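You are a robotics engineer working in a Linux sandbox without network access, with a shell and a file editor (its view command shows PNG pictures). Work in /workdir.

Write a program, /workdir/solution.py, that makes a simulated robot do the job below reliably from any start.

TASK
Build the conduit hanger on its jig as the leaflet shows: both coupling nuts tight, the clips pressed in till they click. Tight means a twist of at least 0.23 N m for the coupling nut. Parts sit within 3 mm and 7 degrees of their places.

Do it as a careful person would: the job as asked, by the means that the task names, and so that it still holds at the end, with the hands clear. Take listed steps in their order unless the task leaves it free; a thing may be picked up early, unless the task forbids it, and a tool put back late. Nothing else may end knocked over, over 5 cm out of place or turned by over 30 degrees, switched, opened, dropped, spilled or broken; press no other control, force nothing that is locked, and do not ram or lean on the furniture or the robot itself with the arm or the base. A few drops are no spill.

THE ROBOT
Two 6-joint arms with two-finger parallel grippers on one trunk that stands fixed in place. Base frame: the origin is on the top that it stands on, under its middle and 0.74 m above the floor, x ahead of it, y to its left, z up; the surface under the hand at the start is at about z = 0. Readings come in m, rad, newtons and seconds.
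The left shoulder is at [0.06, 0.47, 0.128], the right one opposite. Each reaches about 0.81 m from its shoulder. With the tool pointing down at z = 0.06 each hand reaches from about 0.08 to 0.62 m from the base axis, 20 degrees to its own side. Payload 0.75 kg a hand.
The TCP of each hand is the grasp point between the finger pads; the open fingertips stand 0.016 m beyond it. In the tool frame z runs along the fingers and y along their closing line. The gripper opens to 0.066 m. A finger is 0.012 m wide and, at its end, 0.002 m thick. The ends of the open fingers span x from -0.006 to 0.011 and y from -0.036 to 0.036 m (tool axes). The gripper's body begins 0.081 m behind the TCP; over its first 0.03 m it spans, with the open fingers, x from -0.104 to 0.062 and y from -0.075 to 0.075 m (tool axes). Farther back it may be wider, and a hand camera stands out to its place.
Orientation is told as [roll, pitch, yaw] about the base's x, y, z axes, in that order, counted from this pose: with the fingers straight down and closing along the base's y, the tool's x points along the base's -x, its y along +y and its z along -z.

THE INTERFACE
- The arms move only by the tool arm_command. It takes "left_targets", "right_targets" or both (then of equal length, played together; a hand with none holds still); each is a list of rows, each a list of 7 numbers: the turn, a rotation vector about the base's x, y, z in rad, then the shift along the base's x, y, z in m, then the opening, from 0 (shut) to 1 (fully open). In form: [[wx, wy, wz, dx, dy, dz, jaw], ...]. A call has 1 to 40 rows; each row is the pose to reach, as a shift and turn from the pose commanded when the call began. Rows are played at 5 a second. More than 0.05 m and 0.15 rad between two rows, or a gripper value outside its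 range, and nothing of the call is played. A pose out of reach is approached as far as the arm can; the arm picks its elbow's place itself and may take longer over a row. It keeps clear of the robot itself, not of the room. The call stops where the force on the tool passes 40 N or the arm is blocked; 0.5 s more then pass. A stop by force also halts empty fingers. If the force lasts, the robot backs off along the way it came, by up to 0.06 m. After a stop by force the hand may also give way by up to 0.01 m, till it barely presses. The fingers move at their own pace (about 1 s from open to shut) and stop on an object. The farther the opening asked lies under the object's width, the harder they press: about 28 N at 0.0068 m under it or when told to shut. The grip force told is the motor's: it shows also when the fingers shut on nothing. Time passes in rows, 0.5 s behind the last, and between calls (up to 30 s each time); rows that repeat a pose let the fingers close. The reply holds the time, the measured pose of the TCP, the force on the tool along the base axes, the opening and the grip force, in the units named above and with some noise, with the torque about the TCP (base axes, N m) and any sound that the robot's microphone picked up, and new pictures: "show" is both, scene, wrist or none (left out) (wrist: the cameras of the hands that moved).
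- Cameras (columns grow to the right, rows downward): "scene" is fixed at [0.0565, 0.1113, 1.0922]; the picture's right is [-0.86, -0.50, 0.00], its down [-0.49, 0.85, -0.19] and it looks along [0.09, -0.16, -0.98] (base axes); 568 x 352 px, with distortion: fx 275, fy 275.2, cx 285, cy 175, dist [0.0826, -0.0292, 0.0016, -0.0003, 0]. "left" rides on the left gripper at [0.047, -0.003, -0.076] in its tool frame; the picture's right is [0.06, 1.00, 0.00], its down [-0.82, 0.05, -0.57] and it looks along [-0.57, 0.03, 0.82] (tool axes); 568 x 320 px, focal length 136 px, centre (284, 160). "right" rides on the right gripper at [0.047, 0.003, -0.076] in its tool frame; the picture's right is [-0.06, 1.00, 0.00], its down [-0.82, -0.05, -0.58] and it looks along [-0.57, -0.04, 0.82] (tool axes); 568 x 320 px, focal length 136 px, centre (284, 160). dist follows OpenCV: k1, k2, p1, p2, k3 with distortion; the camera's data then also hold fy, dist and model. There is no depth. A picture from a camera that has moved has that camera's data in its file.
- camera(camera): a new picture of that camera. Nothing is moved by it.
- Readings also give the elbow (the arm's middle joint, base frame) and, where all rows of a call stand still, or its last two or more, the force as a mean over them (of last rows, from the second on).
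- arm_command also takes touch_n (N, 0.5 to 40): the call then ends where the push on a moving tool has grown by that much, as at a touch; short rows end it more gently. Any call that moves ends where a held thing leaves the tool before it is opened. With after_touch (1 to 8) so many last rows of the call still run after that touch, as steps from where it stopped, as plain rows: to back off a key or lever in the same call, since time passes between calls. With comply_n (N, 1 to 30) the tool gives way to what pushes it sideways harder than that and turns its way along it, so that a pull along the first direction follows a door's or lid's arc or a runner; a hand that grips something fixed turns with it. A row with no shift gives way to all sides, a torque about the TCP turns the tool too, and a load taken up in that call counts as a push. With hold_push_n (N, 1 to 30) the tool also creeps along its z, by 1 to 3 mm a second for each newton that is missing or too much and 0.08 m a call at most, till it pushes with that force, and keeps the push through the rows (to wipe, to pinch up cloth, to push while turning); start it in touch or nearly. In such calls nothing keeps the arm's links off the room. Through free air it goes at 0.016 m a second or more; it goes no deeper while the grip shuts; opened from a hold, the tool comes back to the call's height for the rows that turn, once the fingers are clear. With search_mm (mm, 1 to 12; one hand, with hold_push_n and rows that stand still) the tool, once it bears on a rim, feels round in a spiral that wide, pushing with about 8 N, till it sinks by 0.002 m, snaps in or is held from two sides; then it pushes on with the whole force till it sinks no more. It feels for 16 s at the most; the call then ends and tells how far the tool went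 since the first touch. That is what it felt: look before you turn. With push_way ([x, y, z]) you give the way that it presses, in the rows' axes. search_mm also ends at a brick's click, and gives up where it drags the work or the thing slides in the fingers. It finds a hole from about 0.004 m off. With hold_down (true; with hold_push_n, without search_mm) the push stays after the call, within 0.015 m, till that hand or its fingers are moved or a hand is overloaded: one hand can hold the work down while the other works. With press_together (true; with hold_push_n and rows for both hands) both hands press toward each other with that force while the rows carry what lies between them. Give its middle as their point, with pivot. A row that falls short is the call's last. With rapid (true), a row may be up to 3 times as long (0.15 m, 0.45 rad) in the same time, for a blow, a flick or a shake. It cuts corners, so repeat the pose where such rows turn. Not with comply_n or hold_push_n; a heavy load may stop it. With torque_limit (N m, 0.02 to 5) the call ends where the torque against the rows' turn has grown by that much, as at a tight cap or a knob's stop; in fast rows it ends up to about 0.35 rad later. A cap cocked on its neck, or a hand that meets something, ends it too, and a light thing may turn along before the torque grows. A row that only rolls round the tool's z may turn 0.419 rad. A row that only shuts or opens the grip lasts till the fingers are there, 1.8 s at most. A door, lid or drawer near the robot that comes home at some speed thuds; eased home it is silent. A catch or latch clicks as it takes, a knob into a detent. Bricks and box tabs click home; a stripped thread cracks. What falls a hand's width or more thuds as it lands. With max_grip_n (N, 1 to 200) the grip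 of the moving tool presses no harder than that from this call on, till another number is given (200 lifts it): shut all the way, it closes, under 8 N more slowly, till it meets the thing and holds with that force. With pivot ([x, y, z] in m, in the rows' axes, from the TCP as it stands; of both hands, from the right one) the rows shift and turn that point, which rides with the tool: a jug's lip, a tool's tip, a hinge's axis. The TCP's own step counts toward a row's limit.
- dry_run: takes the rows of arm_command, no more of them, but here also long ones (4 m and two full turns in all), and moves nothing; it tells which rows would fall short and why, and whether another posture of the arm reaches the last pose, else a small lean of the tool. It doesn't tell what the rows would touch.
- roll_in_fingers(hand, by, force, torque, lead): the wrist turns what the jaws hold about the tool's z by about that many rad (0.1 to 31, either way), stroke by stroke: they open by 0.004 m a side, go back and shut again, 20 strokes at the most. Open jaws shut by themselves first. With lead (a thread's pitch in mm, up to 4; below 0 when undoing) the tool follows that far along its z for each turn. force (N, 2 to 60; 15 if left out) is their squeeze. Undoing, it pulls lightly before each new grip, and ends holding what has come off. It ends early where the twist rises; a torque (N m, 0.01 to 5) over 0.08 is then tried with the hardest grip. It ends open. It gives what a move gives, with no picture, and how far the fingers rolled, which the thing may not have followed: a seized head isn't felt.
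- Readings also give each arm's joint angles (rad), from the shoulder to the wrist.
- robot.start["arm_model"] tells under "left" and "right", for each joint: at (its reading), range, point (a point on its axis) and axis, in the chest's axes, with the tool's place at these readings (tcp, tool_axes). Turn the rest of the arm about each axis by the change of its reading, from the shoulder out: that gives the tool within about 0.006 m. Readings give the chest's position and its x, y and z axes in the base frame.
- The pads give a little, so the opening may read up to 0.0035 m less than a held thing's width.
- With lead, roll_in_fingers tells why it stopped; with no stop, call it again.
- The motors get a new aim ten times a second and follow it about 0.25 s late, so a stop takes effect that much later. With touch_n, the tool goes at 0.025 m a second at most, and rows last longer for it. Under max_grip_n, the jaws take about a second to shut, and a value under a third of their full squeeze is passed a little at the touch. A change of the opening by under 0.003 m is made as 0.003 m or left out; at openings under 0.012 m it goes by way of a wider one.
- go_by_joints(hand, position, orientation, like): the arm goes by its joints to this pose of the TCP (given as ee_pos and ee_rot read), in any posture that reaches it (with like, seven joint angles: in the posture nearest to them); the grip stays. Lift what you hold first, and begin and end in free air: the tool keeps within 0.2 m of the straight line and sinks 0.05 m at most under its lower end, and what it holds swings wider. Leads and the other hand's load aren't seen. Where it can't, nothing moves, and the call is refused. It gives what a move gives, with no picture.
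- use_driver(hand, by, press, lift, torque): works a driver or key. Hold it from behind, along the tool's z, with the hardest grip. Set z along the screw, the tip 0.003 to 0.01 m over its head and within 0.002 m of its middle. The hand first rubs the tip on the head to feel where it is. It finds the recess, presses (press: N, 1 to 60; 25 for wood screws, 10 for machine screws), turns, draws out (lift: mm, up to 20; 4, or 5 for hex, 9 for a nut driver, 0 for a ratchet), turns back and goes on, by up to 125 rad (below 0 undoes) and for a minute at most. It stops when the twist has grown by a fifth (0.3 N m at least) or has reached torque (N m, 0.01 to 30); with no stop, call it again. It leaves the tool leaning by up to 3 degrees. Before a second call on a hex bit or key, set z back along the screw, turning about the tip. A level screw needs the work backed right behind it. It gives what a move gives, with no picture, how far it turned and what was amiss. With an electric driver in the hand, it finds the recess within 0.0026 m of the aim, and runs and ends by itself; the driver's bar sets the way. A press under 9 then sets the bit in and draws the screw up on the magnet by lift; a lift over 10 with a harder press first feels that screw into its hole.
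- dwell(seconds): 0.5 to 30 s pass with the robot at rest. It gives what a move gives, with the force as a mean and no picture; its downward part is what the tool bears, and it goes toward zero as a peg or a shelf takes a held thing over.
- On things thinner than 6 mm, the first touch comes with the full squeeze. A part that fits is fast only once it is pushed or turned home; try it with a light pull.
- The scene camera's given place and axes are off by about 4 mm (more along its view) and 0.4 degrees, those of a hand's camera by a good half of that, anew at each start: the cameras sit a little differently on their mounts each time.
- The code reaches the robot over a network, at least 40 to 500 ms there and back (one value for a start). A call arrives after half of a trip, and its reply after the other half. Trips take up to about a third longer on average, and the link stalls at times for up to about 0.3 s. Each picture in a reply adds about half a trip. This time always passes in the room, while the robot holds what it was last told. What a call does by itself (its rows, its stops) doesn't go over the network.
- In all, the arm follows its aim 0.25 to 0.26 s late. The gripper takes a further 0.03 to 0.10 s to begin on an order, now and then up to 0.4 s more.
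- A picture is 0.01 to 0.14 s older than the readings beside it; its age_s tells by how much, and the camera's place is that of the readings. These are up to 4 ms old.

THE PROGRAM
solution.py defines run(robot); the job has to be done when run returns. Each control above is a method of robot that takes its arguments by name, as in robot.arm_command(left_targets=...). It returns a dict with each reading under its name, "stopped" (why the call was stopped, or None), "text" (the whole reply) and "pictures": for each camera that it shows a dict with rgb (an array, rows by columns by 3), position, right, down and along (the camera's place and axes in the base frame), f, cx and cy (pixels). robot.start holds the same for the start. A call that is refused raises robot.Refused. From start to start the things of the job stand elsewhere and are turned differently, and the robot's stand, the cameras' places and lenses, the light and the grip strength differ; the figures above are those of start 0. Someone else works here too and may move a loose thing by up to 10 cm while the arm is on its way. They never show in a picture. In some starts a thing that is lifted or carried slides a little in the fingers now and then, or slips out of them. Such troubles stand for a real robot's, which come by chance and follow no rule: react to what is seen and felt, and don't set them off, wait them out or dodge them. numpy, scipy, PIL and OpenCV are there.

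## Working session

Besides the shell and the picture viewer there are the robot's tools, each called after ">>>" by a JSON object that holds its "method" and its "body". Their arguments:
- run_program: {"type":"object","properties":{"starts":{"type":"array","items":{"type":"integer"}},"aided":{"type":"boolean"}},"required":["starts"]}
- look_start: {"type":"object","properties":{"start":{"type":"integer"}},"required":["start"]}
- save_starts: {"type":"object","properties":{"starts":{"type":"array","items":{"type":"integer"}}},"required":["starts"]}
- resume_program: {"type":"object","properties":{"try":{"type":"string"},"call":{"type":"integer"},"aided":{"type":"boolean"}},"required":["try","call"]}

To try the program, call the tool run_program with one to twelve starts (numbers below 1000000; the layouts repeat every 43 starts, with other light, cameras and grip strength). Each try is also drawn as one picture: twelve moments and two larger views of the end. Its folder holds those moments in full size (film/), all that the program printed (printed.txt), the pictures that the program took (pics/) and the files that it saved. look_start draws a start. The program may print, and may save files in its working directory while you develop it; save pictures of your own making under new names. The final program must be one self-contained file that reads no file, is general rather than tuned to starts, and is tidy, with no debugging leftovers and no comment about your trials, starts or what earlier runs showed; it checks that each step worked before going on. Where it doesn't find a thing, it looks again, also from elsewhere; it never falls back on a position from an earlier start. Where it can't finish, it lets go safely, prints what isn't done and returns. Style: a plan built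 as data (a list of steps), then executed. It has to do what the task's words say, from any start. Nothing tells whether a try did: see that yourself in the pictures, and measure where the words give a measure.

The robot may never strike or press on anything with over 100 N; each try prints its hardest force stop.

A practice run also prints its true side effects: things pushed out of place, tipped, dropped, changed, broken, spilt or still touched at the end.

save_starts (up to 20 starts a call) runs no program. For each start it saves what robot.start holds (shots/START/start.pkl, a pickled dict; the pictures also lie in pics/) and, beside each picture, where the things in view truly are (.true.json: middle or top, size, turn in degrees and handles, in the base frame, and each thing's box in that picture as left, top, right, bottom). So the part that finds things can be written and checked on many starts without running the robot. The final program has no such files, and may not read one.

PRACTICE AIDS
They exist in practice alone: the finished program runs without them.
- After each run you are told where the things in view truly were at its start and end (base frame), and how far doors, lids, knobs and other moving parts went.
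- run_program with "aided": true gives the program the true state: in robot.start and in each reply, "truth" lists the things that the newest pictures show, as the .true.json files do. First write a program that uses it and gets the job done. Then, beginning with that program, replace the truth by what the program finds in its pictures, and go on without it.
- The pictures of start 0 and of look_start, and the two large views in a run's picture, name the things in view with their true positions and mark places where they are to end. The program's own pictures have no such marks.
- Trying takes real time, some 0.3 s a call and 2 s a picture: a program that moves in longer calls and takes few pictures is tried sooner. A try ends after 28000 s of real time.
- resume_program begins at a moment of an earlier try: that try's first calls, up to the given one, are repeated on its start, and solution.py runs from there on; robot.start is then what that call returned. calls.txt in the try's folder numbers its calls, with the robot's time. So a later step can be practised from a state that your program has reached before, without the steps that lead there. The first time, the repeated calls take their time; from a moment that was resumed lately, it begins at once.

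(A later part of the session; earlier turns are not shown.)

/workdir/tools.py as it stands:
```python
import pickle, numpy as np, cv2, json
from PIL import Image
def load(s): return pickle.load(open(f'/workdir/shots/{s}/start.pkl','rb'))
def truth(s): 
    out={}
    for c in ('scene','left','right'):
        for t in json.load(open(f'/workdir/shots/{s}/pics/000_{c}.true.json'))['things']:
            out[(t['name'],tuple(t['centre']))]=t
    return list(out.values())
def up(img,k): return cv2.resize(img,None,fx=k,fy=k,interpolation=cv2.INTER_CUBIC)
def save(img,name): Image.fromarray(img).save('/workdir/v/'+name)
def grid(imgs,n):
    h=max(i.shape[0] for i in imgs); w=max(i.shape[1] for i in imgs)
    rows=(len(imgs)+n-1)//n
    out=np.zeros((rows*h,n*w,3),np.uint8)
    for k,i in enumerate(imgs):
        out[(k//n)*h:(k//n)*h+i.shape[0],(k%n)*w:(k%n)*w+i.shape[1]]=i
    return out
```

```bash
cd /workdir; cat src/h_survey.py src/i_handling.py; cat note.py rec.py e1.py
```

```text
# ---------------------------------------------------------------- surveying the table

SURVEY_VIEWS = [(0.22, 0.15, 35), (0.2, 0.15, 12), (0.25, 0.15, 0), (0.33, 0.15, -6), (0.37, 0.15, -22),
                (0.4, 0.42, -22), (0.35, 0.42, -4), (0.25, 0.42, 0), (0.22, 0.38, 18), (0.22, 0.34, 42)]
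SURVEY_SHIFTS = [(0, 0, 0.19), (-0.02, -0.09, 0.17), (-0.04, 0.06, 0.22)]
POCKETS = [(POCKET, shift(x)) for x in (-HALF_SPAN, HALF_SPAN)]
SEARCHES = [(['strut'], (300, 41)), (['saddle washer'], (42, 42)), (['square washer'], (38, 38)),
            (['small clip'], (30, 30)), (['large clip'], (36, 36)), (['bolt', 'coupling nut'], (16, 16))]


def mosaic(pictures, paint, height):
    """Blends one image from each picture onto a level plane over the map, trusting near and steep views most."""
    plane = np.array([[0, CELL, MAP_CORNER[0]], [CELL, 0, MAP_CORNER[1]], [0, 0, height], [0, 0, 1]])
    total, weights = 0, 5.0
    for picture in pictures:
        lens = np.array([[picture.focal, 0, picture.middle[0]], [0, picture.focal, picture.middle[1]], [0, 0, 1]])
        layers = np.dstack([paint(picture) * picture.free, picture.free]).astype(np.float32)
        layers = cv2.warpPerspective(layers, lens @ inverse(picture.pose)[:3] @ plane, MAP_SHAPE[::-1],
                                     flags=cv2.INTER_LINEAR | cv2.WARP_INVERSE_MAP)
        eye, along = picture.pose[:3, 3].astype(np.float32), picture.pose[:3, 2].astype(np.float32)
        x, y, z = PLACES[:, :1, 0] - eye[0], PLACES[:1, :, 1] - eye[1], np.float32(height - eye[2])
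        weight = (x * along[0] + y * along[1] + z * along[2] > 0) * z ** 2 / (x ** 2 + y ** 2 + z ** 2) ** 3
        total, weights = total + weight * layers[..., 0], weights + weight * layers[..., 1]
    return total / weights


def stand_out(image, inner, outer, yaws):
    """For each cell, how much more ink lies within an outline than in a rim around it, and the best yaw for that."""
    half = int(np.linalg.norm(outer, axis=1).max() * MM / CELL) + 1
    merit, turn, spectrum = np.full(MAP_SHAPE, -1.0), np.zeros(MAP_SHAPE), fft.rfft2(np.float32(image))
    for yaw in yaws:
        core, whole = (cv2.fillPoly(np.zeros((2 * half + 1,) * 2, np.float32), [np.int32(
            (outline @ rot_z(yaw)[1::-1, :2].T * MM / CELL + half).round())], 1) for outline in (inner, outer))
        kernel = fft.rfft2(core / core.sum() - (whole - core) / (whole - core).sum(), MAP_SHAPE)
        result = np.roll(fft.irfft2(spectrum * kernel.conj(), MAP_SHAPE), (half, half), (0, 1))
        merit, turn = np.maximum(merit, result), np.where(result > merit, yaw, turn)
    return merit, turn


def locate_jig(pictures, near, reach, yaws):
    """The pose where the jig's two dark pockets match best: (merit, pose)."""
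    patch = Patch(pictures, 'dark', [*near[:2], TRAY_FLOOR], reach + 0.18, 4 * MM)
    return max((patch.match(POCKETS, frame(rot_z(yaw), [*near[:2], 0]), reach) for yaw in yaws), key=lambda g: g[0])


def locate_leaflet(pictures):
    """The leaflet's pose, from the front edge of its white paper."""
    paper, front = mosaic(pictures, lambda picture: picture.ink('metal') / 255, 0), -LEAFLET_DEPTH / 2
    merit, turn = stand_out(paper, rectangle(100, LEAFLET_WIDTH, front + 50), rectangle(130, LEAFLET_WIDTH + 60, front + 35),
                            np.radians(np.arange(-30, 31, 1.5)))
    best = np.unravel_index(np.where(abs(PLACES - [0.6, 0]).max(2) < 0.35, merit, -1).argmax(), MAP_SHAPE)
    note('leaflet %.2f' % merit[best], PLACES[best] * 1e3, turn[best] / DEG)
    if merit[best] < 0.15:
        raise Trouble('the leaflet was not found')
    return frame(rot_z(turn[best]), [*PLACES[best], 0])


def locate_clutter(pictures):
    """A map of where outlines show that something lies, such as a holder or a tool."""
    edges = mosaic(pictures, Picture.edges, 8 * MM)
    busy = (edges > 0.02 + 2 * np.median(edges[abs(PLACES - [0.3, 0]).max(2) < 0.3])).astype(np.uint8)
    busy = cv2.morphologyEx(busy, cv2.MORPH_OPEN, np.ones((2, 2), np.uint8))
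    return widened(1 - widened(busy, 16 * MM), 18 * MM) == 0


def inked_places(pictures, kind, size, barred, count):
    """The places where a blot of this kind's ink and about this size stands out most, each with a doubt."""
    height = kind.floor + 10 * MM
    ink = mosaic(pictures, lambda picture: picture.ink(kind.solid.ink) / 255, height)
    merit, _ = stand_out(ink, rectangle(*size), rectangle(size[0] + 30, size[1] + 30),
                         np.radians(np.arange(0, 180, 180 if size[0] == size[1] else 3)))
    merit[barred | (abs(PLACES - [0.32, 0]) > [0.42, 0.66]).any(2)] = 0
    for _ in range(count):
        peak = np.unravel_index(merit.argmax(), MAP_SHAPE)
        if merit[peak] < 0.1:
            return
        blots = ndimage.label(ink > 0.5 * merit[peak])[0]
        blot = (blots == blots[peak]) & (blots > 0)
        overlong = blot.any() and length(np.ptp(PLACES[blot], axis=0)) > (1.4 * size[0] + 60) * MM
        merit[np.linalg.norm(PLACES - PLACES[peak], axis=2) < (12 + 0.7 * size[0]) * MM] = 0
        merit[blot] /= 2
        yield np.r_[PLACES[peak], height], 0.3 * overlong


def best_views(pictures, place, count=3):
    """The pictures that show a place largest."""
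    def size(picture):
        around = place + spread_over((-0.015, 0.015, 3), (-0.015, 0.015, 3), (0, 0, 1))
        return picture.shows(picture.project(around)).mean() / length(picture.pose[:3, 3] - place)
    return sorted(pictures, key=size)[-count:]


class Surveyor(Looker):
    """Finds the jig, the arms' reading errors, the leaflet and the parts."""

    def sweep(self, arm, moved):
        """Pictures from high over this arm's half of the table."""
        pictures, arm.opening = [], FULL_GAP
        for x, y, pitch in SURVEY_VIEWS:
            try:
                self.travel(arm, tool_pose([x + moved[0], (y + moved[1]) * SIDE[arm.side], moved[2]], 0, pitch * DEG),
                            rest=2, show='wrist')
                pictures.append(arm.picture())
            except Trouble as trouble:
                print('A survey view was left out: %s.' % trouble)
        return pictures

    def sight_jig(self, calibration, arm, pictures):
        """Start or extend the calibration with the pictures that show the whole jig."""
        _, rough = locate_jig(pictures[:5], (0.27, 0), 0.26, np.radians(np.arange(-180, 0, 6)))
        yaws, fits = np.arctan2(rough[1, 0], rough[0, 0]) + np.radians(np.arange(-9, 10, 3)), []
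        for picture in pictures[:5]:
            merit, pose = locate_jig([picture], rough[:3, 3], 0.04, yaws)
            fit = Fit([picture], POCKETS, pose, spread_of(2, 1.5, 4, 6))
            note('jig %.2f %.2f %d' % (merit, fit.support, fit.count), end='; ')
            if merit > 0.35 and fit.support > 0.22 and fit.count > 250:
                fits.append((picture, fit))
        if not fits:
            raise Trouble('the jig was not found')
        calibration = calibration or Calibration(self.arms, rough)
        for picture, fit in fits:
            calibration.add(arm, picture, fit, ALONE)
        return calibration

    def calibration_views(self, arm, count=8):
        """Close views of the pockets in postures as unlike as can be: (tool pose, the pocket's offset on the jig)."""
        views, relief = [], Relief(self.bench)
        for _, offset in POCKETS:
            tools, eyes = viewpoints(carry(self.bench.jig @ offset, [0, 0, TRAY_FLOOR]))
            cost = posture_cost(arm, tools, FULL_GAP) + relief.cost(shift(z=-70 * MM) @ tools, FULL_GAP)
            views += [(tool, offset) for tool in tools[(cost < 1.6) & (np.linalg.norm(eyes, axis=1) < 0.19)]]
        q = np.array([joints_for(tool, arm.side) for tool, _ in views]).reshape(-1, 6)
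        chosen, apart = [], np.full(len(q), np.inf)
        for _ in range(min(count, len(q))):
            chosen.append(apart.argmax())
            apart = np.minimum(apart, np.linalg.norm((q - q[chosen[-1]]) * [2, 2, 2, 1, 1.5, 0.6], axis=1))
        return [views[k] for k in sorted(chosen, key=lambda k: q[k, 5])]

    def calibrate(self, calibration, arm):
        taken = 0
        for tool, offset in self.calibration_views(arm):
            try:
                self.travel(arm, tool, rest=2, show='wrist')
            except Trouble:
                continue
            picture, pose = arm.picture(), calibration.jig @ offset
            fit = Fit([picture], [(solid, inverse(offset) @ place) for solid, place in POCKETS], pose,
                      2 * calibration.expected_spread(arm, picture, pose[:3, 3]))
            note('%.2f' % fit.support, step_to(fit.pose, pose)[3:] * 1e3, end='; ')
            if fit.support > 0.2:
                calibration.add(arm, picture, fit, offset)
                self.bench.jig, taken = calibration.jig, taken + 1
        note(arm.errors[:6] * 1e3)
        if taken < 3:
            raise Trouble('the %s arm saw too little of the jig' % arm.side)

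    def get_bearings(self, moved):
        """Calibrate both arms on the jig and place the leaflet; returns the survey's pictures."""
        def corrected():
            for arm, pictures in sweeps.items():
                for picture in pictures:
                    picture.pose = arm.camera_at(picture.q, arm.errors)
            self.bench.jig = calibration.jig
            self.bench.stand_leaflet(locate_leaflet(sum(sweeps.values(), [])))
            return sum(sweeps.values(), [])
        sweeps, calibration = {arm: self.sweep(arm, moved) for arm in self.arms}, None
        for arm in self.arms:
            calibration = self.sight_jig(calibration, arm, sweeps[arm])
        corrected()
        for arm in self.arms[::-1]:
            self.calibrate(calibration, arm)
        return corrected()

    def missing(self, name):
        return STOCK[name] - sum(part.kind.name == name for part in self.bench.parts)

    def spot_parts(self, pictures):
        """Add to the bench those parts, not yet accounted for, that the pictures show."""
        for names, size in SEARCHES:
            wanted, kinds = sum(map(self.missing, names)), [KINDS[name] for name in names]
            if not wanted:
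                continue
            views = [picture.without(self.bench.known_things()) for picture in pictures]
            finds = []
            for place, doubt in inked_places(views, kinds[0], size, self.bench.misleading, wanted + 3 * len(kinds) - 1):
                likeness, part = recognise(best_views(views, place), kinds, place, 12 * MM, self.bench)
                finds.append((likeness - doubt, part))
                note(' spot', part.kind.name, '%.2f %.2f' % (likeness, doubt), part.middle * 1e3)
            for likeness, part in sorted(finds, key=lambda find: -find[0]):
                apart = all(length(part.middle - other.middle) > 14 * MM for other in self.bench.parts)
                if likeness > LEAST_LIKENESS and apart and self.missing(part.kind.name):
                    self.bench.parts.append(part)

    def survey(self):
        for moved in SURVEY_SHIFTS:
            try:
                pictures = self.get_bearings(moved)
                break
            except Trouble as trouble:
                print('Surveying again: %s.' % trouble)
        else:
            raise Trouble('the work place could not be made out')
        self.spot_parts(pictures)
        self.bench.clutter = locate_clutter([picture.without(self.bench.known_things()) for picture in pictures])
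        note(pictures=pictures, looker=self)

    def search(self, name, near=None):
        """Look for a missing part: around where it was last, then all over the table."""
        if near is not None:
            arm, pictures = None, []
            for _ in range(3):
                arm, picture = self.look_at(near, pictures, arm, nearest=0.23)
                pictures.append(picture)
            self.spot_parts(pictures)
        for moved in SURVEY_SHIFTS[::-1]:
            if self.missing(name):
                self.spot_parts([picture for arm in self.arms for picture in self.sweep(arm, moved)])


# ---------------------------------------------------------------- handling the parts

IN_HAND = np.diag(np.r_[np.array([0.7, 3, 0.7]) * DEG, np.array([1.5, 0.4, 1.5]) * MM] ** 2)
PADS = np.array([PAD_MIDDLE, 0, TIP - 5 * MM])


class Handler(Looker):
    """Picks parts up, puts them down and fits them."""

    def go_straight(self, arm, goal, pace=12 * MM, **options):
        self.move(arm, arm.line(goal, pace=pace), **options)

    def take(self, part, transfer):
        arm, solid, others = transfer.arm, part.kind.solid, self.bench.items(part)
        arm.opening = min(FULL_GAP, transfer.width + SPARE_GAP)
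        pose = transfer.source
        self.travel(arm, pose @ inverse(transfer.grasp) @ shift(z=-BACK_OFF), show='wrist')
        spread = spread_about(spread_of(0.3, min(3, 0.1 / solid.radius), 2, 0.5), np.eye(3), part.middle, pose[:3, 3])
        fit = Fit([arm.picture()], [(solid, ALONE)], pose, spread, others)
        print(' take', arm.side, 'pitch %.0f w %.0f' % (np.degrees(np.arcsin(-(fit.pose @ inverse(transfer.grasp))[2, 0])), transfer.width * 1e3), '%.2f' % fit.support, step_to(fit.pose, pose) * 1e3, end=' ')
        part.pose = fit.pose
        tool = part.pose @ inverse(transfer.grasp)
        self.go_straight(arm, tool)
        if length(step_to(tool, arm.pose)[3:]) > 1.5 * MM:
            self.go_straight(arm, tool, learn=False)
        print('miss', step_to(arm.pose, tool)[3:] * 1e3, end=' ')
        arm.grasp = transfer.grasp.copy()
        arm.grasp[:3, 3] += (step_to(tool, arm.pose)[3:] @ tool[:3, :3]) * [1, 0, 1]
        arm.set_jaws(0)
        print('gap %.1f' % (arm.gap * 1e3))
        arm.held = part
        self.go_straight(arm, shift(z=20 * MM) @ arm.pose, rest=1)

    def see_held(self, arm, picture, doubt=1.0):
        """Update how the held part sits between the fingers."""
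        pose, solid = arm.pose @ arm.grasp, arm.held.kind.solid
        spread = spread_about(IN_HAND * doubt ** 2, arm.pose[:3, :3], carry(arm.pose, PADS), pose[:3, 3])
        fit = Fit([picture], [(solid, ALONE)], pose, spread, self.bench.items(arm.held))
        new = inverse(arm.pose) @ fit.pose
        print('  held %.2f %d' % (fit.support, fit.count), step_to(new, arm.grasp) * 1e3, end=' ')
        arm.grasp = new

    def let_go(self, arm, pose, spare=SPARE_GAP):
        part, arm.held = arm.held, None
        part.pose = pose
        arm.set_jaws(arm.gap + spare)
        self.go_straight(arm, arm.pose @ shift(z=-BACK_OFF), show='wrist', learn=False)
        spread = spread_about(spread_of(0.3, min(4, 0.1 / part.kind.solid.radius), 1.5, 0.5), np.eye(3), part.middle, pose[:3, 3])
        fit = Fit([arm.picture()], [(part.kind.solid, ALONE)], pose, spread, self.bench.items(part))
        print(' left %.2f' % fit.support, step_to(fit.pose, pose) * 1e3); tell(arm, part)
        part.pose = fit.pose

    def put_down(self, transfer):
        arm = transfer.arm
        self.travel(arm, shift(z=20 * MM) @ transfer.target @ inverse(arm.grasp), show='wrist')
        self.see_held(arm, arm.picture())
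        self.go_straight(arm, shift(z=-1 * MM) @ transfer.target @ inverse(arm.grasp), pace=5 * MM, learn=False)
        self.let_go(arm, transfer.target)

    def sight_seat(self, arm, base, members, doubt):
        """Update the held part's grasp from a picture, and return the pose of what it is to sit on."""
        picture, solid = arm.picture(), arm.held.kind.solid
        self.see_held(arm, picture, doubt)
        spread = posture_spread(picture, base[:3, 3]) * (9 if solid.radius > 0.1 else 1)
        fit = Fit([picture], members, base, spread, [(solid, arm.pose @ arm.grasp)])
        print('seat %.2f %d' % (fit.support, fit.count), step_to(fit.pose, base)[2:] * 1e3)
        return fit.pose

    def hover(self, arm, pose, **options):
        """Bring the held part to a pose, always from above, so that the joints' friction acts the same way."""
        goal, reach = pose @ inverse(arm.grasp), min(arm.held.kind.solid.radius, HALF_SPAN)
        above = shift(z=7 * MM) @ goal
        for _ in range(4):
            self.move(arm, arm.line(above, pace=8 * MM) + arm.line(goal, above, pace=4 * MM), **options)
            miss = step_to(pose, arm.pose @ arm.grasp)
            print('   hover', miss * 1e3)
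            if length(miss[3:5]) + 0.6 * reach * abs(miss[2]) < 0.7 * MM and abs(miss[5]) < 1.2 * MM:
                break


import pickle as _pk, time as _tm, os as _os
np.set_printoptions(linewidth=250, formatter={'float': lambda x: '%.1f' % x if abs(x) < 10 else '%.0f' % x})
def note(*a, pictures=None, looker=None, **k):
    if pictures is not None:
        _pk.dump(([{k: (cv2.imencode('.png', v)[1] if k == 'rgb' else np.packbits(v) if k == 'free' else v) for k, v in p.__dict__.items() if k != 'inks'} for p in pictures], looker.bench.jig, looker.bench.leaflet), open('survey.pkl', 'wb'))
    else: print(*a, **k)


import pickle as _pk, time as _tm
class Recorder:
    def __init__(s, robot): s.r=robot; s.start=robot.start; s.Refused=robot.Refused; s.f=open('log.pkl','wb'); s.n=0; s.put('start',{},robot.start)
    def put(s,name,k,r):
        r=dict(r); r['pictures']={c:{**p,'rgb':cv2.imencode('.png',p['rgb'],[cv2.IMWRITE_PNG_COMPRESSION,1])[1]} for c,p in r['pictures'].items()}
        _pk.dump((name,k,r),s.f); s.f.flush()
    def __getattr__(s,name):
        def call(**k):
            s.n+=1
            try: r=getattr(s.r,name)(**k)
            except s.r.Refused as e: s.put(name,k,{'refused':str(e),'pictures':{}}); raise
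            s.put(name,k,r); return r
        return call
_run=run
def run(robot): _run(Recorder(robot)); print('cpu %.0f'%_tm.process_time())
def run(robot):
    h = Surveyor(robot); h.survey(); print([(p.kind.name, p.middle * 1e3) for p in h.bench.parts].__len__())
```

```bash
cd /workdir; cat exp.py exp_main.py; cat dev.py rp.py ed.py; ls runs | tail -30
```

```text
import os, pickle
NAMES={'hex bolt':'bolt','slotted strut':'strut','small conduit clip':'small clip','large conduit clip':'large clip'}
def tell(a, part):
    ts = [t for t in a.reply.get('truth', []) if NAMES.get(t['name'], t['name']) == part.kind.name]
    if ts: t = min(ts, key=lambda t: length(np.array(t['centre']) - part.middle)); print('   truth', (np.array(t['centre']) * 1e3).astype(int), t['yaw'], t['tilt'], 'mine', part.middle * 1e3)
ST=[('bolt',-125,18,6.4),('bolt',125,18,6.4),('square washer',-125,27.1,39),('square washer',125,27.1,39),('strut',0,30.4,16.6),('saddle washer',-125,40.8,14.6),('saddle washer',125,40.8,14.6),('coupling nut',-125,64,2),('coupling nut',125,64,2),('small clip',-75,42.4,9),('large clip',-25,42.4,9),('large clip',25,42.4,9),('small clip',75,42.4,9)]
def dump(h, k):
    r = h.robot; h.robot = None
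    for a in h.arms: a.robot = None
    rs = [a.reply for a in h.arms]
    for a in h.arms: a.reply = {'pictures': {}}
    pickle.dump(([a.__dict__ | {'held': None} for a in h.arms], h.bench.jig, h.bench.leaflet, np.packbits(h.bench.clutter), [(p.kind.name, p.pose, p.fitted, p.studied) for p in h.bench.parts]), open('state%d.pkl' % k, 'wb')); h.robot = r
    for a, x in zip(h.arms, rs): a.robot = r; a.reply = x
    print('== step', k, 'call', r.n, 'cpu %.0f' % _tm.process_time())
def undump(robot, data):
    arms, jig, leaflet, clutter, parts = pickle.loads(data); h = Handler.__new__(Handler); h.robot = robot; h.bench = b = Bench(); h.arms = []
    for d in arms: a = Arm.__new__(Arm); a.__dict__ = d; a.robot = robot; a.take(robot.start); h.arms.append(a)
    b.jig = jig; b.stand_leaflet(leaflet); b.clutter = np.unpackbits(clutter).reshape(MAP_SHAPE) > 0
    for n, pose, f, s in parts: p = Part(KINDS[n], pose); p.fitted, p.studied = f, s; b.parts.append(p)
    return h
def begin(robot):
    h = Handler(robot); a, b = h.arms
    go(b, PARKING['right'], rest=0); cal = calibrate(h.arms, a); go(a, PARKING['left'], rest=0); calibrate(h.arms, b, cal); h.bench.jig = cal.jig
    for t in {tuple(t['centre']): t for t in robot.start['truth']}.values():
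        n = NAMES.get(t['name'], t['name']); P = frame(rot_z(t['yaw'] * DEG), t['centre'])
        if n in KINDS: k = KINDS[n]; h.bench.parts.append(Part(k, frame(rot_z(t['yaw'] * DEG + (t['tilt'] > 45) * np.pi / 2), [*t['centre'][:2], k.floor]) @ k.rests[int(t['tilt'] > 45)]))
        if 'leaflet' in n: h.bench.stand_leaflet(P @ frame(rot_z(np.pi / 2)))
        if n in ('spanner', 'clip holder', 'washer holder'): h.bench.clutter |= footprint(carry(P, np.c_[rectangle(*t['size'][:2]), np.zeros(4)]))
    return h
def info(a): return '%s f %s t %s' % (a.reply['stopped'], a.reply[a.side + '_wrist_force'], [l for l in a.reply['text'].split('\n') if not l.startswith(('left_', 'right_', 'time', 'chest', 'truth', 'left joints', 'right joints', 'picture'))][:3])
def fit_in(h, tr, x, entry):
    a = tr.arm; part = a.held; base = h.bench.jig @ shift(x); items = [it for it in h.bench.items(part) if abs(carry(inverse(base), it[1][:3, 3])[0]) < .03 or it[0] is SOLIDS['strut'] or part.kind.name == 'strut' and abs(carry(inverse(base), it[1][:3, 3])[1]) < .03]
    if part.kind.threaded: tr.target = tr.target @ frame(rot_z((a.joints(tr.target @ inverse(a.grasp))[5] + 2.65) * np.sign(tr.target[2, 2])))
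    members = [(s, inverse(base) @ p) for s, p in items]; offset = inverse(base) @ tr.target
    under = Relief(h.bench, part).wide[cells(carry(tr.target, part.kind.skin))].max()
    h.travel(a, shift(z=max(under - tr.target[2, 3], entry) + 12 * MM) @ tr.target @ inverse(a.grasp), show='wrist')
    seat = h.sight_seat(a, base, members, 1.0) @ offset
    a.follow(a.line(shift(z=entry + .005) @ seat @ inverse(a.grasp), pace=.006), show='wrist')
    for attempt in range(8):
        if attempt % 2 == 0: seat = h.sight_seat(a, base, members, .4) @ offset; tell(a, part)
        h.hover(a, shift(z=entry + .003) @ seat); T = seat @ inverse(a.grasp)
        if part.kind.threaded:
            a.follow(a.line(shift(z=.0005) @ T, pace=.003), learn=False, show='wrist'); print(' on', step_to(a.pose, T) * 1e3, info(a)); tell(a, part); print('call', h.robot.n, a.q)
            def roll(angle, pace, **k):
                n = int(abs(angle) / pace) + 1; aims = [a.aim + np.r_[np.zeros(5), angle * (i + 1) / n] for i in range(n)]; ok = a.play(aims + aims[-1:] * 2, **k)
                print(' roll', '%.2f' % angle, a.reply['time_s'], ok, 'q5 %.3f lag %.3f' % (a.q[5], aims[-1][5] - a.q[5]), step_to(a.pose, T)[3:] * 1e3, 'gap %.1f' % (a.gap * 1e3), a.reply[a.side + '_wrist_torque'], info(a)); return ok
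            for k in range(10):
                ok = roll(np.pi * 5 / 3, .3, torque_limit=.15, show='wrist'); tell(a, part)
                if not ok: break
                a.set_jaws(.030); roll(-np.pi * 5 / 3, .39); T = shift(z=-.00125) @ T; P = a.pose; P[:3, 3] = T[:3, 3]; a.follow(a.line(P), learn=False); a.set_jaws(0)
            print('call', h.robot.n); r = h.robot.dwell(seconds=1); a.take(r); print('dwell', step_to(a.pose, T)[3:] * 1e3, a.q[5], a.reply[a.side + '_wrist_torque'], info(a))
            for k in range(8): roll(.03, .03)
            a.gap = .017; h.let_go(a, shift(z=-.0072) @ seat); a.anchor(); return
        depth = max(entry - .006, -.001)
        a.follow(a.line(shift(z=depth) @ T, pace=.003), learn=False, show='wrist'); lag = step_to(a.pose, shift(z=depth) @ T); print(' in', lag * 1e3, info(a)); tell(a, part)
        if 'clip' in part.kind.name:
            print('call', h.robot.n)
            for d in (.003, .010, .018, .028, .040):
                a.follow(a.line(shift(z=-d) @ T, pace=.003), learn=False, show='wrist'); print(' push', d, step_to(a.pose, T) * 1e3, info(a)); h.see_held(a, a.picture()); tell(a, part)
                if 'click' in a.reply['text']: break
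            a.follow(a.line(T, pace=.005), learn=False); break
        if lag[5] < .0022:
            if depth > 0: a.follow(a.line(shift(z=-.001) @ T, pace=.005), learn=False); print(' home', step_to(a.pose, T) * 1e3, info(a))
            break
    h.let_go(a, shift(z=-.0027 * ('square' in part.kind.name)) @ seat); part.pose = shift(z=-.0027 * ('square' in part.kind.name)) @ tr.target
def run(robot):
    np.set_printoptions(precision=1, suppress=True, linewidth=200, formatter={'float': lambda x: '%.1f' % x if abs(x) < 10 else '%.0f' % x})
    h = undump(robot, STATE) if FIRST else begin(robot)
    for k, (name, x, z, entry) in list(enumerate(ST))[FIRST:LAST]:
        dump(h, k); goal = h.bench.jig @ shift(x * MM, 0, z * MM); part = min([p for p in h.bench.parts if p.kind.name == name and not p.fitted], key=lambda p: length(p.middle - goal[:3, 3]))
        h.study(part)
        for n in range(5):
            tr = next_transfer(h.arms, h.bench, part, [goal] + [goal @ frame(rot_z(a * DEG)) for a in (20, 40) if part.kind.threaded]); lead = tr.arm.extra_lead.copy()
            h.take(part, tr)
            if tr.final: fit_in(h, tr, x * MM, entry * MM); part.fitted = True
            else: h.put_down(tr)
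            if name == 'strut': tr.arm.extra_lead = lead
            if tr.final: break
    dump(h, LAST)
import os, pickle
NAMES={'hex bolt':'bolt','slotted strut':'strut','small conduit clip':'small clip','large conduit clip':'large clip'}
def tell(a, part):
    ts = [t for t in a.reply.get('truth', []) if NAMES.get(t['name'], t['name']) == part.kind.name]
    if ts: t = min(ts, key=lambda t: length(np.array(t['centre']) - part.middle)); print('   truth', (np.array(t['centre']) * 1e3).astype(int), t['yaw'], t['tilt'], 'mine', part.middle * 1e3)
ST=[('bolt',-125,18,6.4),('bolt',125,18,6.4),('square washer',-125,27.1,39),('square washer',125,27.1,39),('strut',0,30.4,16.6),('saddle washer',-125,40.8,14.6),('saddle washer',125,40.8,14.6),('coupling nut',-125,64,2),('coupling nut',125,64,2),('small clip',-75,42.4,9),('large clip',-25,42.4,9),('large clip',25,42.4,9),('small clip',75,42.4,9)]
def dump(h, k):
    r = h.robot; h.robot = None
    for a in h.arms: a.robot = None
    rs = [a.reply for a in h.arms]
    for a in h.arms: a.reply = {'pictures': {}}
    pickle.dump(([a.__dict__ | {'held': None} for a in h.arms], h.bench.jig, h.bench.leaflet, np.packbits(h.bench.clutter), [(p.kind.name, p.pose, p.fitted, p.studied) for p in h.bench.parts]), open('state%d.pkl' % k, 'wb')); h.robot = r
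    for a, x in zip(h.arms, rs): a.robot = r; a.reply = x
    print('== step', k, 'call', r.n, 'cpu %.0f' % _tm.process_time())
def undump(robot, data):
    arms, jig, leaflet, clutter, parts = pickle.loads(data); h = Handler.__new__(Handler); h.robot = robot; h.bench = b = Bench(); h.arms = []
    for d in arms: a = Arm.__new__(Arm); a.__dict__ = d; a.robot = robot; a.take(robot.start); h.arms.append(a)
    b.jig = jig; b.stand_leaflet(leaflet); b.clutter = np.unpackbits(clutter).reshape(MAP_SHAPE) > 0
    for n, pose, f, s in parts: p = Part(KINDS[n], pose); p.fitted, p.studied = f, s; b.parts.append(p)
    return h
def begin(robot):
    h = Handler(robot); a, b = h.arms
    go(b, PARKING['right'], rest=0); cal = calibrate(h.arms, a); go(a, PARKING['left'], rest=0); calibrate(h.arms, b, cal); h.bench.jig = cal.jig
    for t in {tuple(t['centre']): t for t in robot.start['truth']}.values():
        n = NAMES.get(t['name'], t['name']); P = frame(rot_z(t['yaw'] * DEG), t['centre'])
        if n in KINDS: k = KINDS[n]; h.bench.parts.append(Part(k, frame(rot_z(t['yaw'] * DEG + (t['tilt'] > 45) * np.pi / 2), [*t['centre'][:2], k.floor]) @ k.rests[int(t['tilt'] > 45)]))
        if 'leaflet' in n: h.bench.stand_leaflet(P @ frame(rot_z(np.pi / 2)))
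        if n in ('spanner', 'clip holder', 'washer holder'): h.bench.clutter |= footprint(carry(P, np.c_[rectangle(*t['size'][:2]), np.zeros(4)]))
    return h
def info(a): return '%s f %s t %s' % (a.reply['stopped'], a.reply[a.side + '_wrist_force'], [l for l in a.reply['text'].split('\n') if not l.startswith(('left_', 'right_', 'time', 'chest', 'truth', 'left joints', 'right joints', 'picture'))][:3])
def fit_in(h, tr, x, entry):
    a = tr.arm; part = a.held; base = h.bench.jig @ shift(x); items = [it for it in h.bench.items(part) if abs(carry(inverse(base), it[1][:3, 3])[0]) < .03 or it[0] is SOLIDS['strut'] or part.kind.name == 'strut' and abs(carry(inverse(base), it[1][:3, 3])[1]) < .03]
    if part.kind.threaded: tr.target = tr.target @ frame(rot_z((a.joints(tr.target @ inverse(a.grasp))[5] + 2.65) * np.sign(tr.target[2, 2])))
    members = [(s, inverse(base) @ p) for s, p in items]; offset = inverse(base) @ tr.target
    under = Relief(h.bench, part).wide[cells(carry(tr.target, part.kind.skin))].max()
    h.travel(a, shift(z=max(under - tr.target[2, 3], entry) + 12 * MM) @ tr.target @ inverse(a.grasp), show='wrist')
    seat = h.sight_seat(a, base, members, 1.0) @ offset
    a.follow(a.line(shift(z=entry + .005) @ seat @ inverse(a.grasp), pace=.006), show='wrist')
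    for attempt in range(8):
        if attempt % 2 == 0: seat = h.sight_seat(a, base, members, .4) @ offset; tell(a, part)
        h.hover(a, shift(z=entry + .003) @ seat); T = seat @ inverse(a.grasp)
        if part.kind.threaded:
            a.follow(a.line(shift(z=.0005) @ T, pace=.003), learn=False, show='wrist'); print(' on', step_to(a.pose, T) * 1e3, info(a)); tell(a, part); print('call', h.robot.n, a.q)
            def roll(angle, pace, **k):
                n = int(abs(angle) / pace) + 1; aims = [a.aim + np.r_[np.zeros(5), angle * (i + 1) / n] for i in range(n)]; ok = a.play(aims + aims[-1:] * 2, **k)
                print(' roll', '%.2f' % angle, a.reply['time_s'], ok, 'q5 %.3f lag %.3f' % (a.q[5], aims[-1][5] - a.q[5]), step_to(a.pose, T)[3:] * 1e3, 'gap %.1f' % (a.gap * 1e3), a.reply[a.side + '_wrist_torque'], info(a)); return ok
            for k in range(10):
                ok = roll(np.pi * 5 / 3, .3, torque_limit=.15, show='wrist'); tell(a, part)
                if not ok: break
                a.set_jaws(.030); roll(-np.pi * 5 / 3, .39); T = shift(z=-.00125) @ T; P = a.pose; P[:3, 3] = T[:3, 3]; a.follow(a.line(P), learn=False); a.set_jaws(0)
            print('call', h.robot.n); r = h.robot.dwell(seconds=1); a.take(r); print('dwell', step_to(a.pose, T)[3:] * 1e3, a.q[5], a.reply[a.side + '_wrist_torque'], info(a))
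            for k in range(8): roll(.03, .03)
            a.gap = .017; h.let_go(a, shift(z=-.0072) @ seat); a.anchor(); return
        depth = max(entry - .006, -.001)
        a.follow(a.line(shift(z=depth) @ T, pace=.003), learn=False, show='wrist'); lag = step_to(a.pose, shift(z=depth) @ T); print(' in', lag * 1e3, info(a)); tell(a, part)
        if 'clip' in part.kind.name:
            print('call', h.robot.n)
            for d in (.003, .010, .018, .028, .040):
                a.follow(a.line(shift(z=-d) @ T, pace=.003), learn=False, show='wrist'); print(' push', d, step_to(a.pose, T) * 1e3, info(a)); h.see_held(a, a.picture()); tell(a, part)
                if 'click' in a.reply['text']: break
            a.follow(a.line(T, pace=.005), learn=False); break
        if lag[5] < .0022:
            if depth > 0: a.follow(a.line(shift(z=-.001) @ T, pace=.005), learn=False); print(' home', step_to(a.pose, T) * 1e3, info(a))
            break
    h.let_go(a, shift(z=-.0027 * ('square' in part.kind.name)) @ seat); part.pose = shift(z=-.0027 * ('square' in part.kind.name)) @ tr.target
def run(robot):
    np.set_printoptions(precision=1, suppress=True, linewidth=200, formatter={'float': lambda x: '%.1f' % x if abs(x) < 10 else '%.0f' % x})
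    h = undump(robot, STATE) if FIRST else begin(robot)
    for k, (name, x, z, entry) in list(enumerate(ST))[FIRST:LAST]:
        dump(h, k); goal = h.bench.jig @ shift(x * MM, 0, z * MM); part = min([p for p in h.bench.parts if p.kind.name == name and not p.fitted], key=lambda p: length(p.middle - goal[:3, 3]))
        h.study(part)
        for n in range(5):
            tr = next_transfer(h.arms, h.bench, part, [goal] + [goal @ frame(rot_z(a * DEG)) for a in (20, 40) if part.kind.threaded]); lead = tr.arm.extra_lead.copy()
            h.take(part, tr)
            if tr.final: fit_in(h, tr, x * MM, entry * MM); part.fitted = True
            else: h.put_down(tr)
            if name == 'strut': tr.arm.extra_lead = lead
            if tr.final: break
    dump(h, LAST)
import sys,glob,pickle,os
os.environ.setdefault('OMP_NUM_THREADS','1'); os.environ.setdefault('OPENBLAS_NUM_THREADS','1')
for f in sorted(glob.glob('/workdir/src/*.py')): exec(compile(open(f).read(),f,'exec'))
from tools import save,grid,up,truth,load
np.set_printoptions(linewidth=200,suppress=True,precision=2)
def overlay(p,items,k=3,roi=None,gamma=1,others=()):
    im=cv2.resize((255*(p.rgb/255.)**gamma).astype(np.uint8),None,fx=k,fy=k,interpolation=cv2.INTER_CUBIC); b=inverse(p.pose); sc=[(s,b@T) for s,T in items]; al=[]
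    for it in sc:
        pts,n,sd=visible_edges(p,it,sc+[(s,b@T) for s,T in others],1.5); al.append(p.pixels(pts))
        for u,s in zip(al[-1],sd): cv2.circle(im,tuple(np.round(((u+.5)*k-.5)*16).astype(int)),12,(255,0,0) if s else (255,0,255),-1,cv2.LINE_AA,4)
    if roi is not None and np.isscalar(roi):
        c=p.project(carry(items[0][1],items[0][0].centre)); x=int(np.clip(c[0]-roi/2,0,568-roi)); y=int(np.clip(c[1]-roi/2,0,320-roi)); roi=(x,y,x+roi,y+roi)
    if roi is not None: im=im[roi[1]*k:roi[3]*k,roi[0]*k:roi[2]*k]
    return im
def at(x,y,z,yaw): return frame(rot_z(yaw*DEG),[x,y,z])
def records(path):
    f=open(path if path.endswith('.pkl') else f'/workdir/runs/{path}/log.pkl','rb')
    while True:
        try: n,k,r=pickle.load(f)
        except EOFError: return
        for p in r['pictures'].values(): p['rgb']=cv2.imdecode(p['rgb'],1)
        yield n,k,r
class Replay:
    class Refused(Exception): pass
    def __init__(s,path): s.it=records(path); s.start=next(s.it)[2]; s.n=0
    def __getattr__(s,name):
        def call(**k):
            try: n,k0,r=next(s.it)
            except StopIteration: raise SystemExit('log ends')
            s.n+=1; s.last=r
            if n!=name: raise SystemExit(f'replay differs at {s.n}: {n} {name}')
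            if 'refused' in r: raise s.Refused(r['refused'])
            return r
        return call
def note(*a,pictures=None,looker=None,**k):
    if pictures is None and VERBOSE: print(*a,**k)
VERBOSE=True
def survey_of(run):
    L,jig,leaf=pickle.load(open(f'/workdir/runs/{run}/survey.pkl','rb')); out=[]
    for d in L:
        p=Picture.__new__(Picture); p.__dict__=dict(d,rgb=cv2.imdecode(d['rgb'],1),free=np.unpackbits(d['free']).reshape(320,568)>0,inks={}); out.append(p)
    return out,jig,leaf
"""usage: rp.py RUN CALL  -- replays solution.py against a log from that call on"""
import sys,pickle,cv2,os
os.environ['OMP_NUM_THREADS']='1'; os.environ['OPENBLAS_NUM_THREADS']='1'
from dev import records, Replay
def replay(run,call=0,file='/workdir/solution.py'):
    r=Replay(run)
    for _ in range(call): r.start=next(r.it)[2]
    os.makedirs('/tmp/rp',exist_ok=True); os.chdir('/tmp/rp')
    g={'__name__':'sol'}; exec(compile(open(file).read(),file,'exec'),g)
    try: g['_run'](r)
    except BaseException as e:
        tb=e.__traceback__; fr=[]
        while tb: fr.append(tb.tb_frame); tb=tb.tb_next
        print('ENDED',repr(e),[f.f_code.co_name for f in fr]); os.chdir('/workdir'); return g,{f.f_code.co_name:f.f_locals for f in fr}
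    os.chdir('/workdir'); return g,{}
if __name__=='__main__': replay(sys.argv[1],int(sys.argv[2]))
def sub(f,a,b,n=1):
    f='/workdir/'+f; s=open(f).read(); assert s.count(a)>=1,(f,a); open(f,'w').write(s.replace(a,b) if n==0 else s.replace(a,b,n))
def between(f,a,b,new):
    f='/workdir/'+f; s=open(f).read(); i=s.index(a); j=s.index(b,i) if b else len(s); open(f,'w').write(s[:i]+new+s[j:])
006_start0
006_start1
007_start0
008_start0
008_start10
008_start3
008_start8
009_start0
009_start3
010_start0
010_start5
011_start0
012_start0
013_start0
014_start0
015_start0
015_start14
015_start23
015_start3
015_start30
015_start43
015_start5
015_start8
015_start86
016_start0
017_start0
018_start0
019_start0
020_start0
021_start0
```

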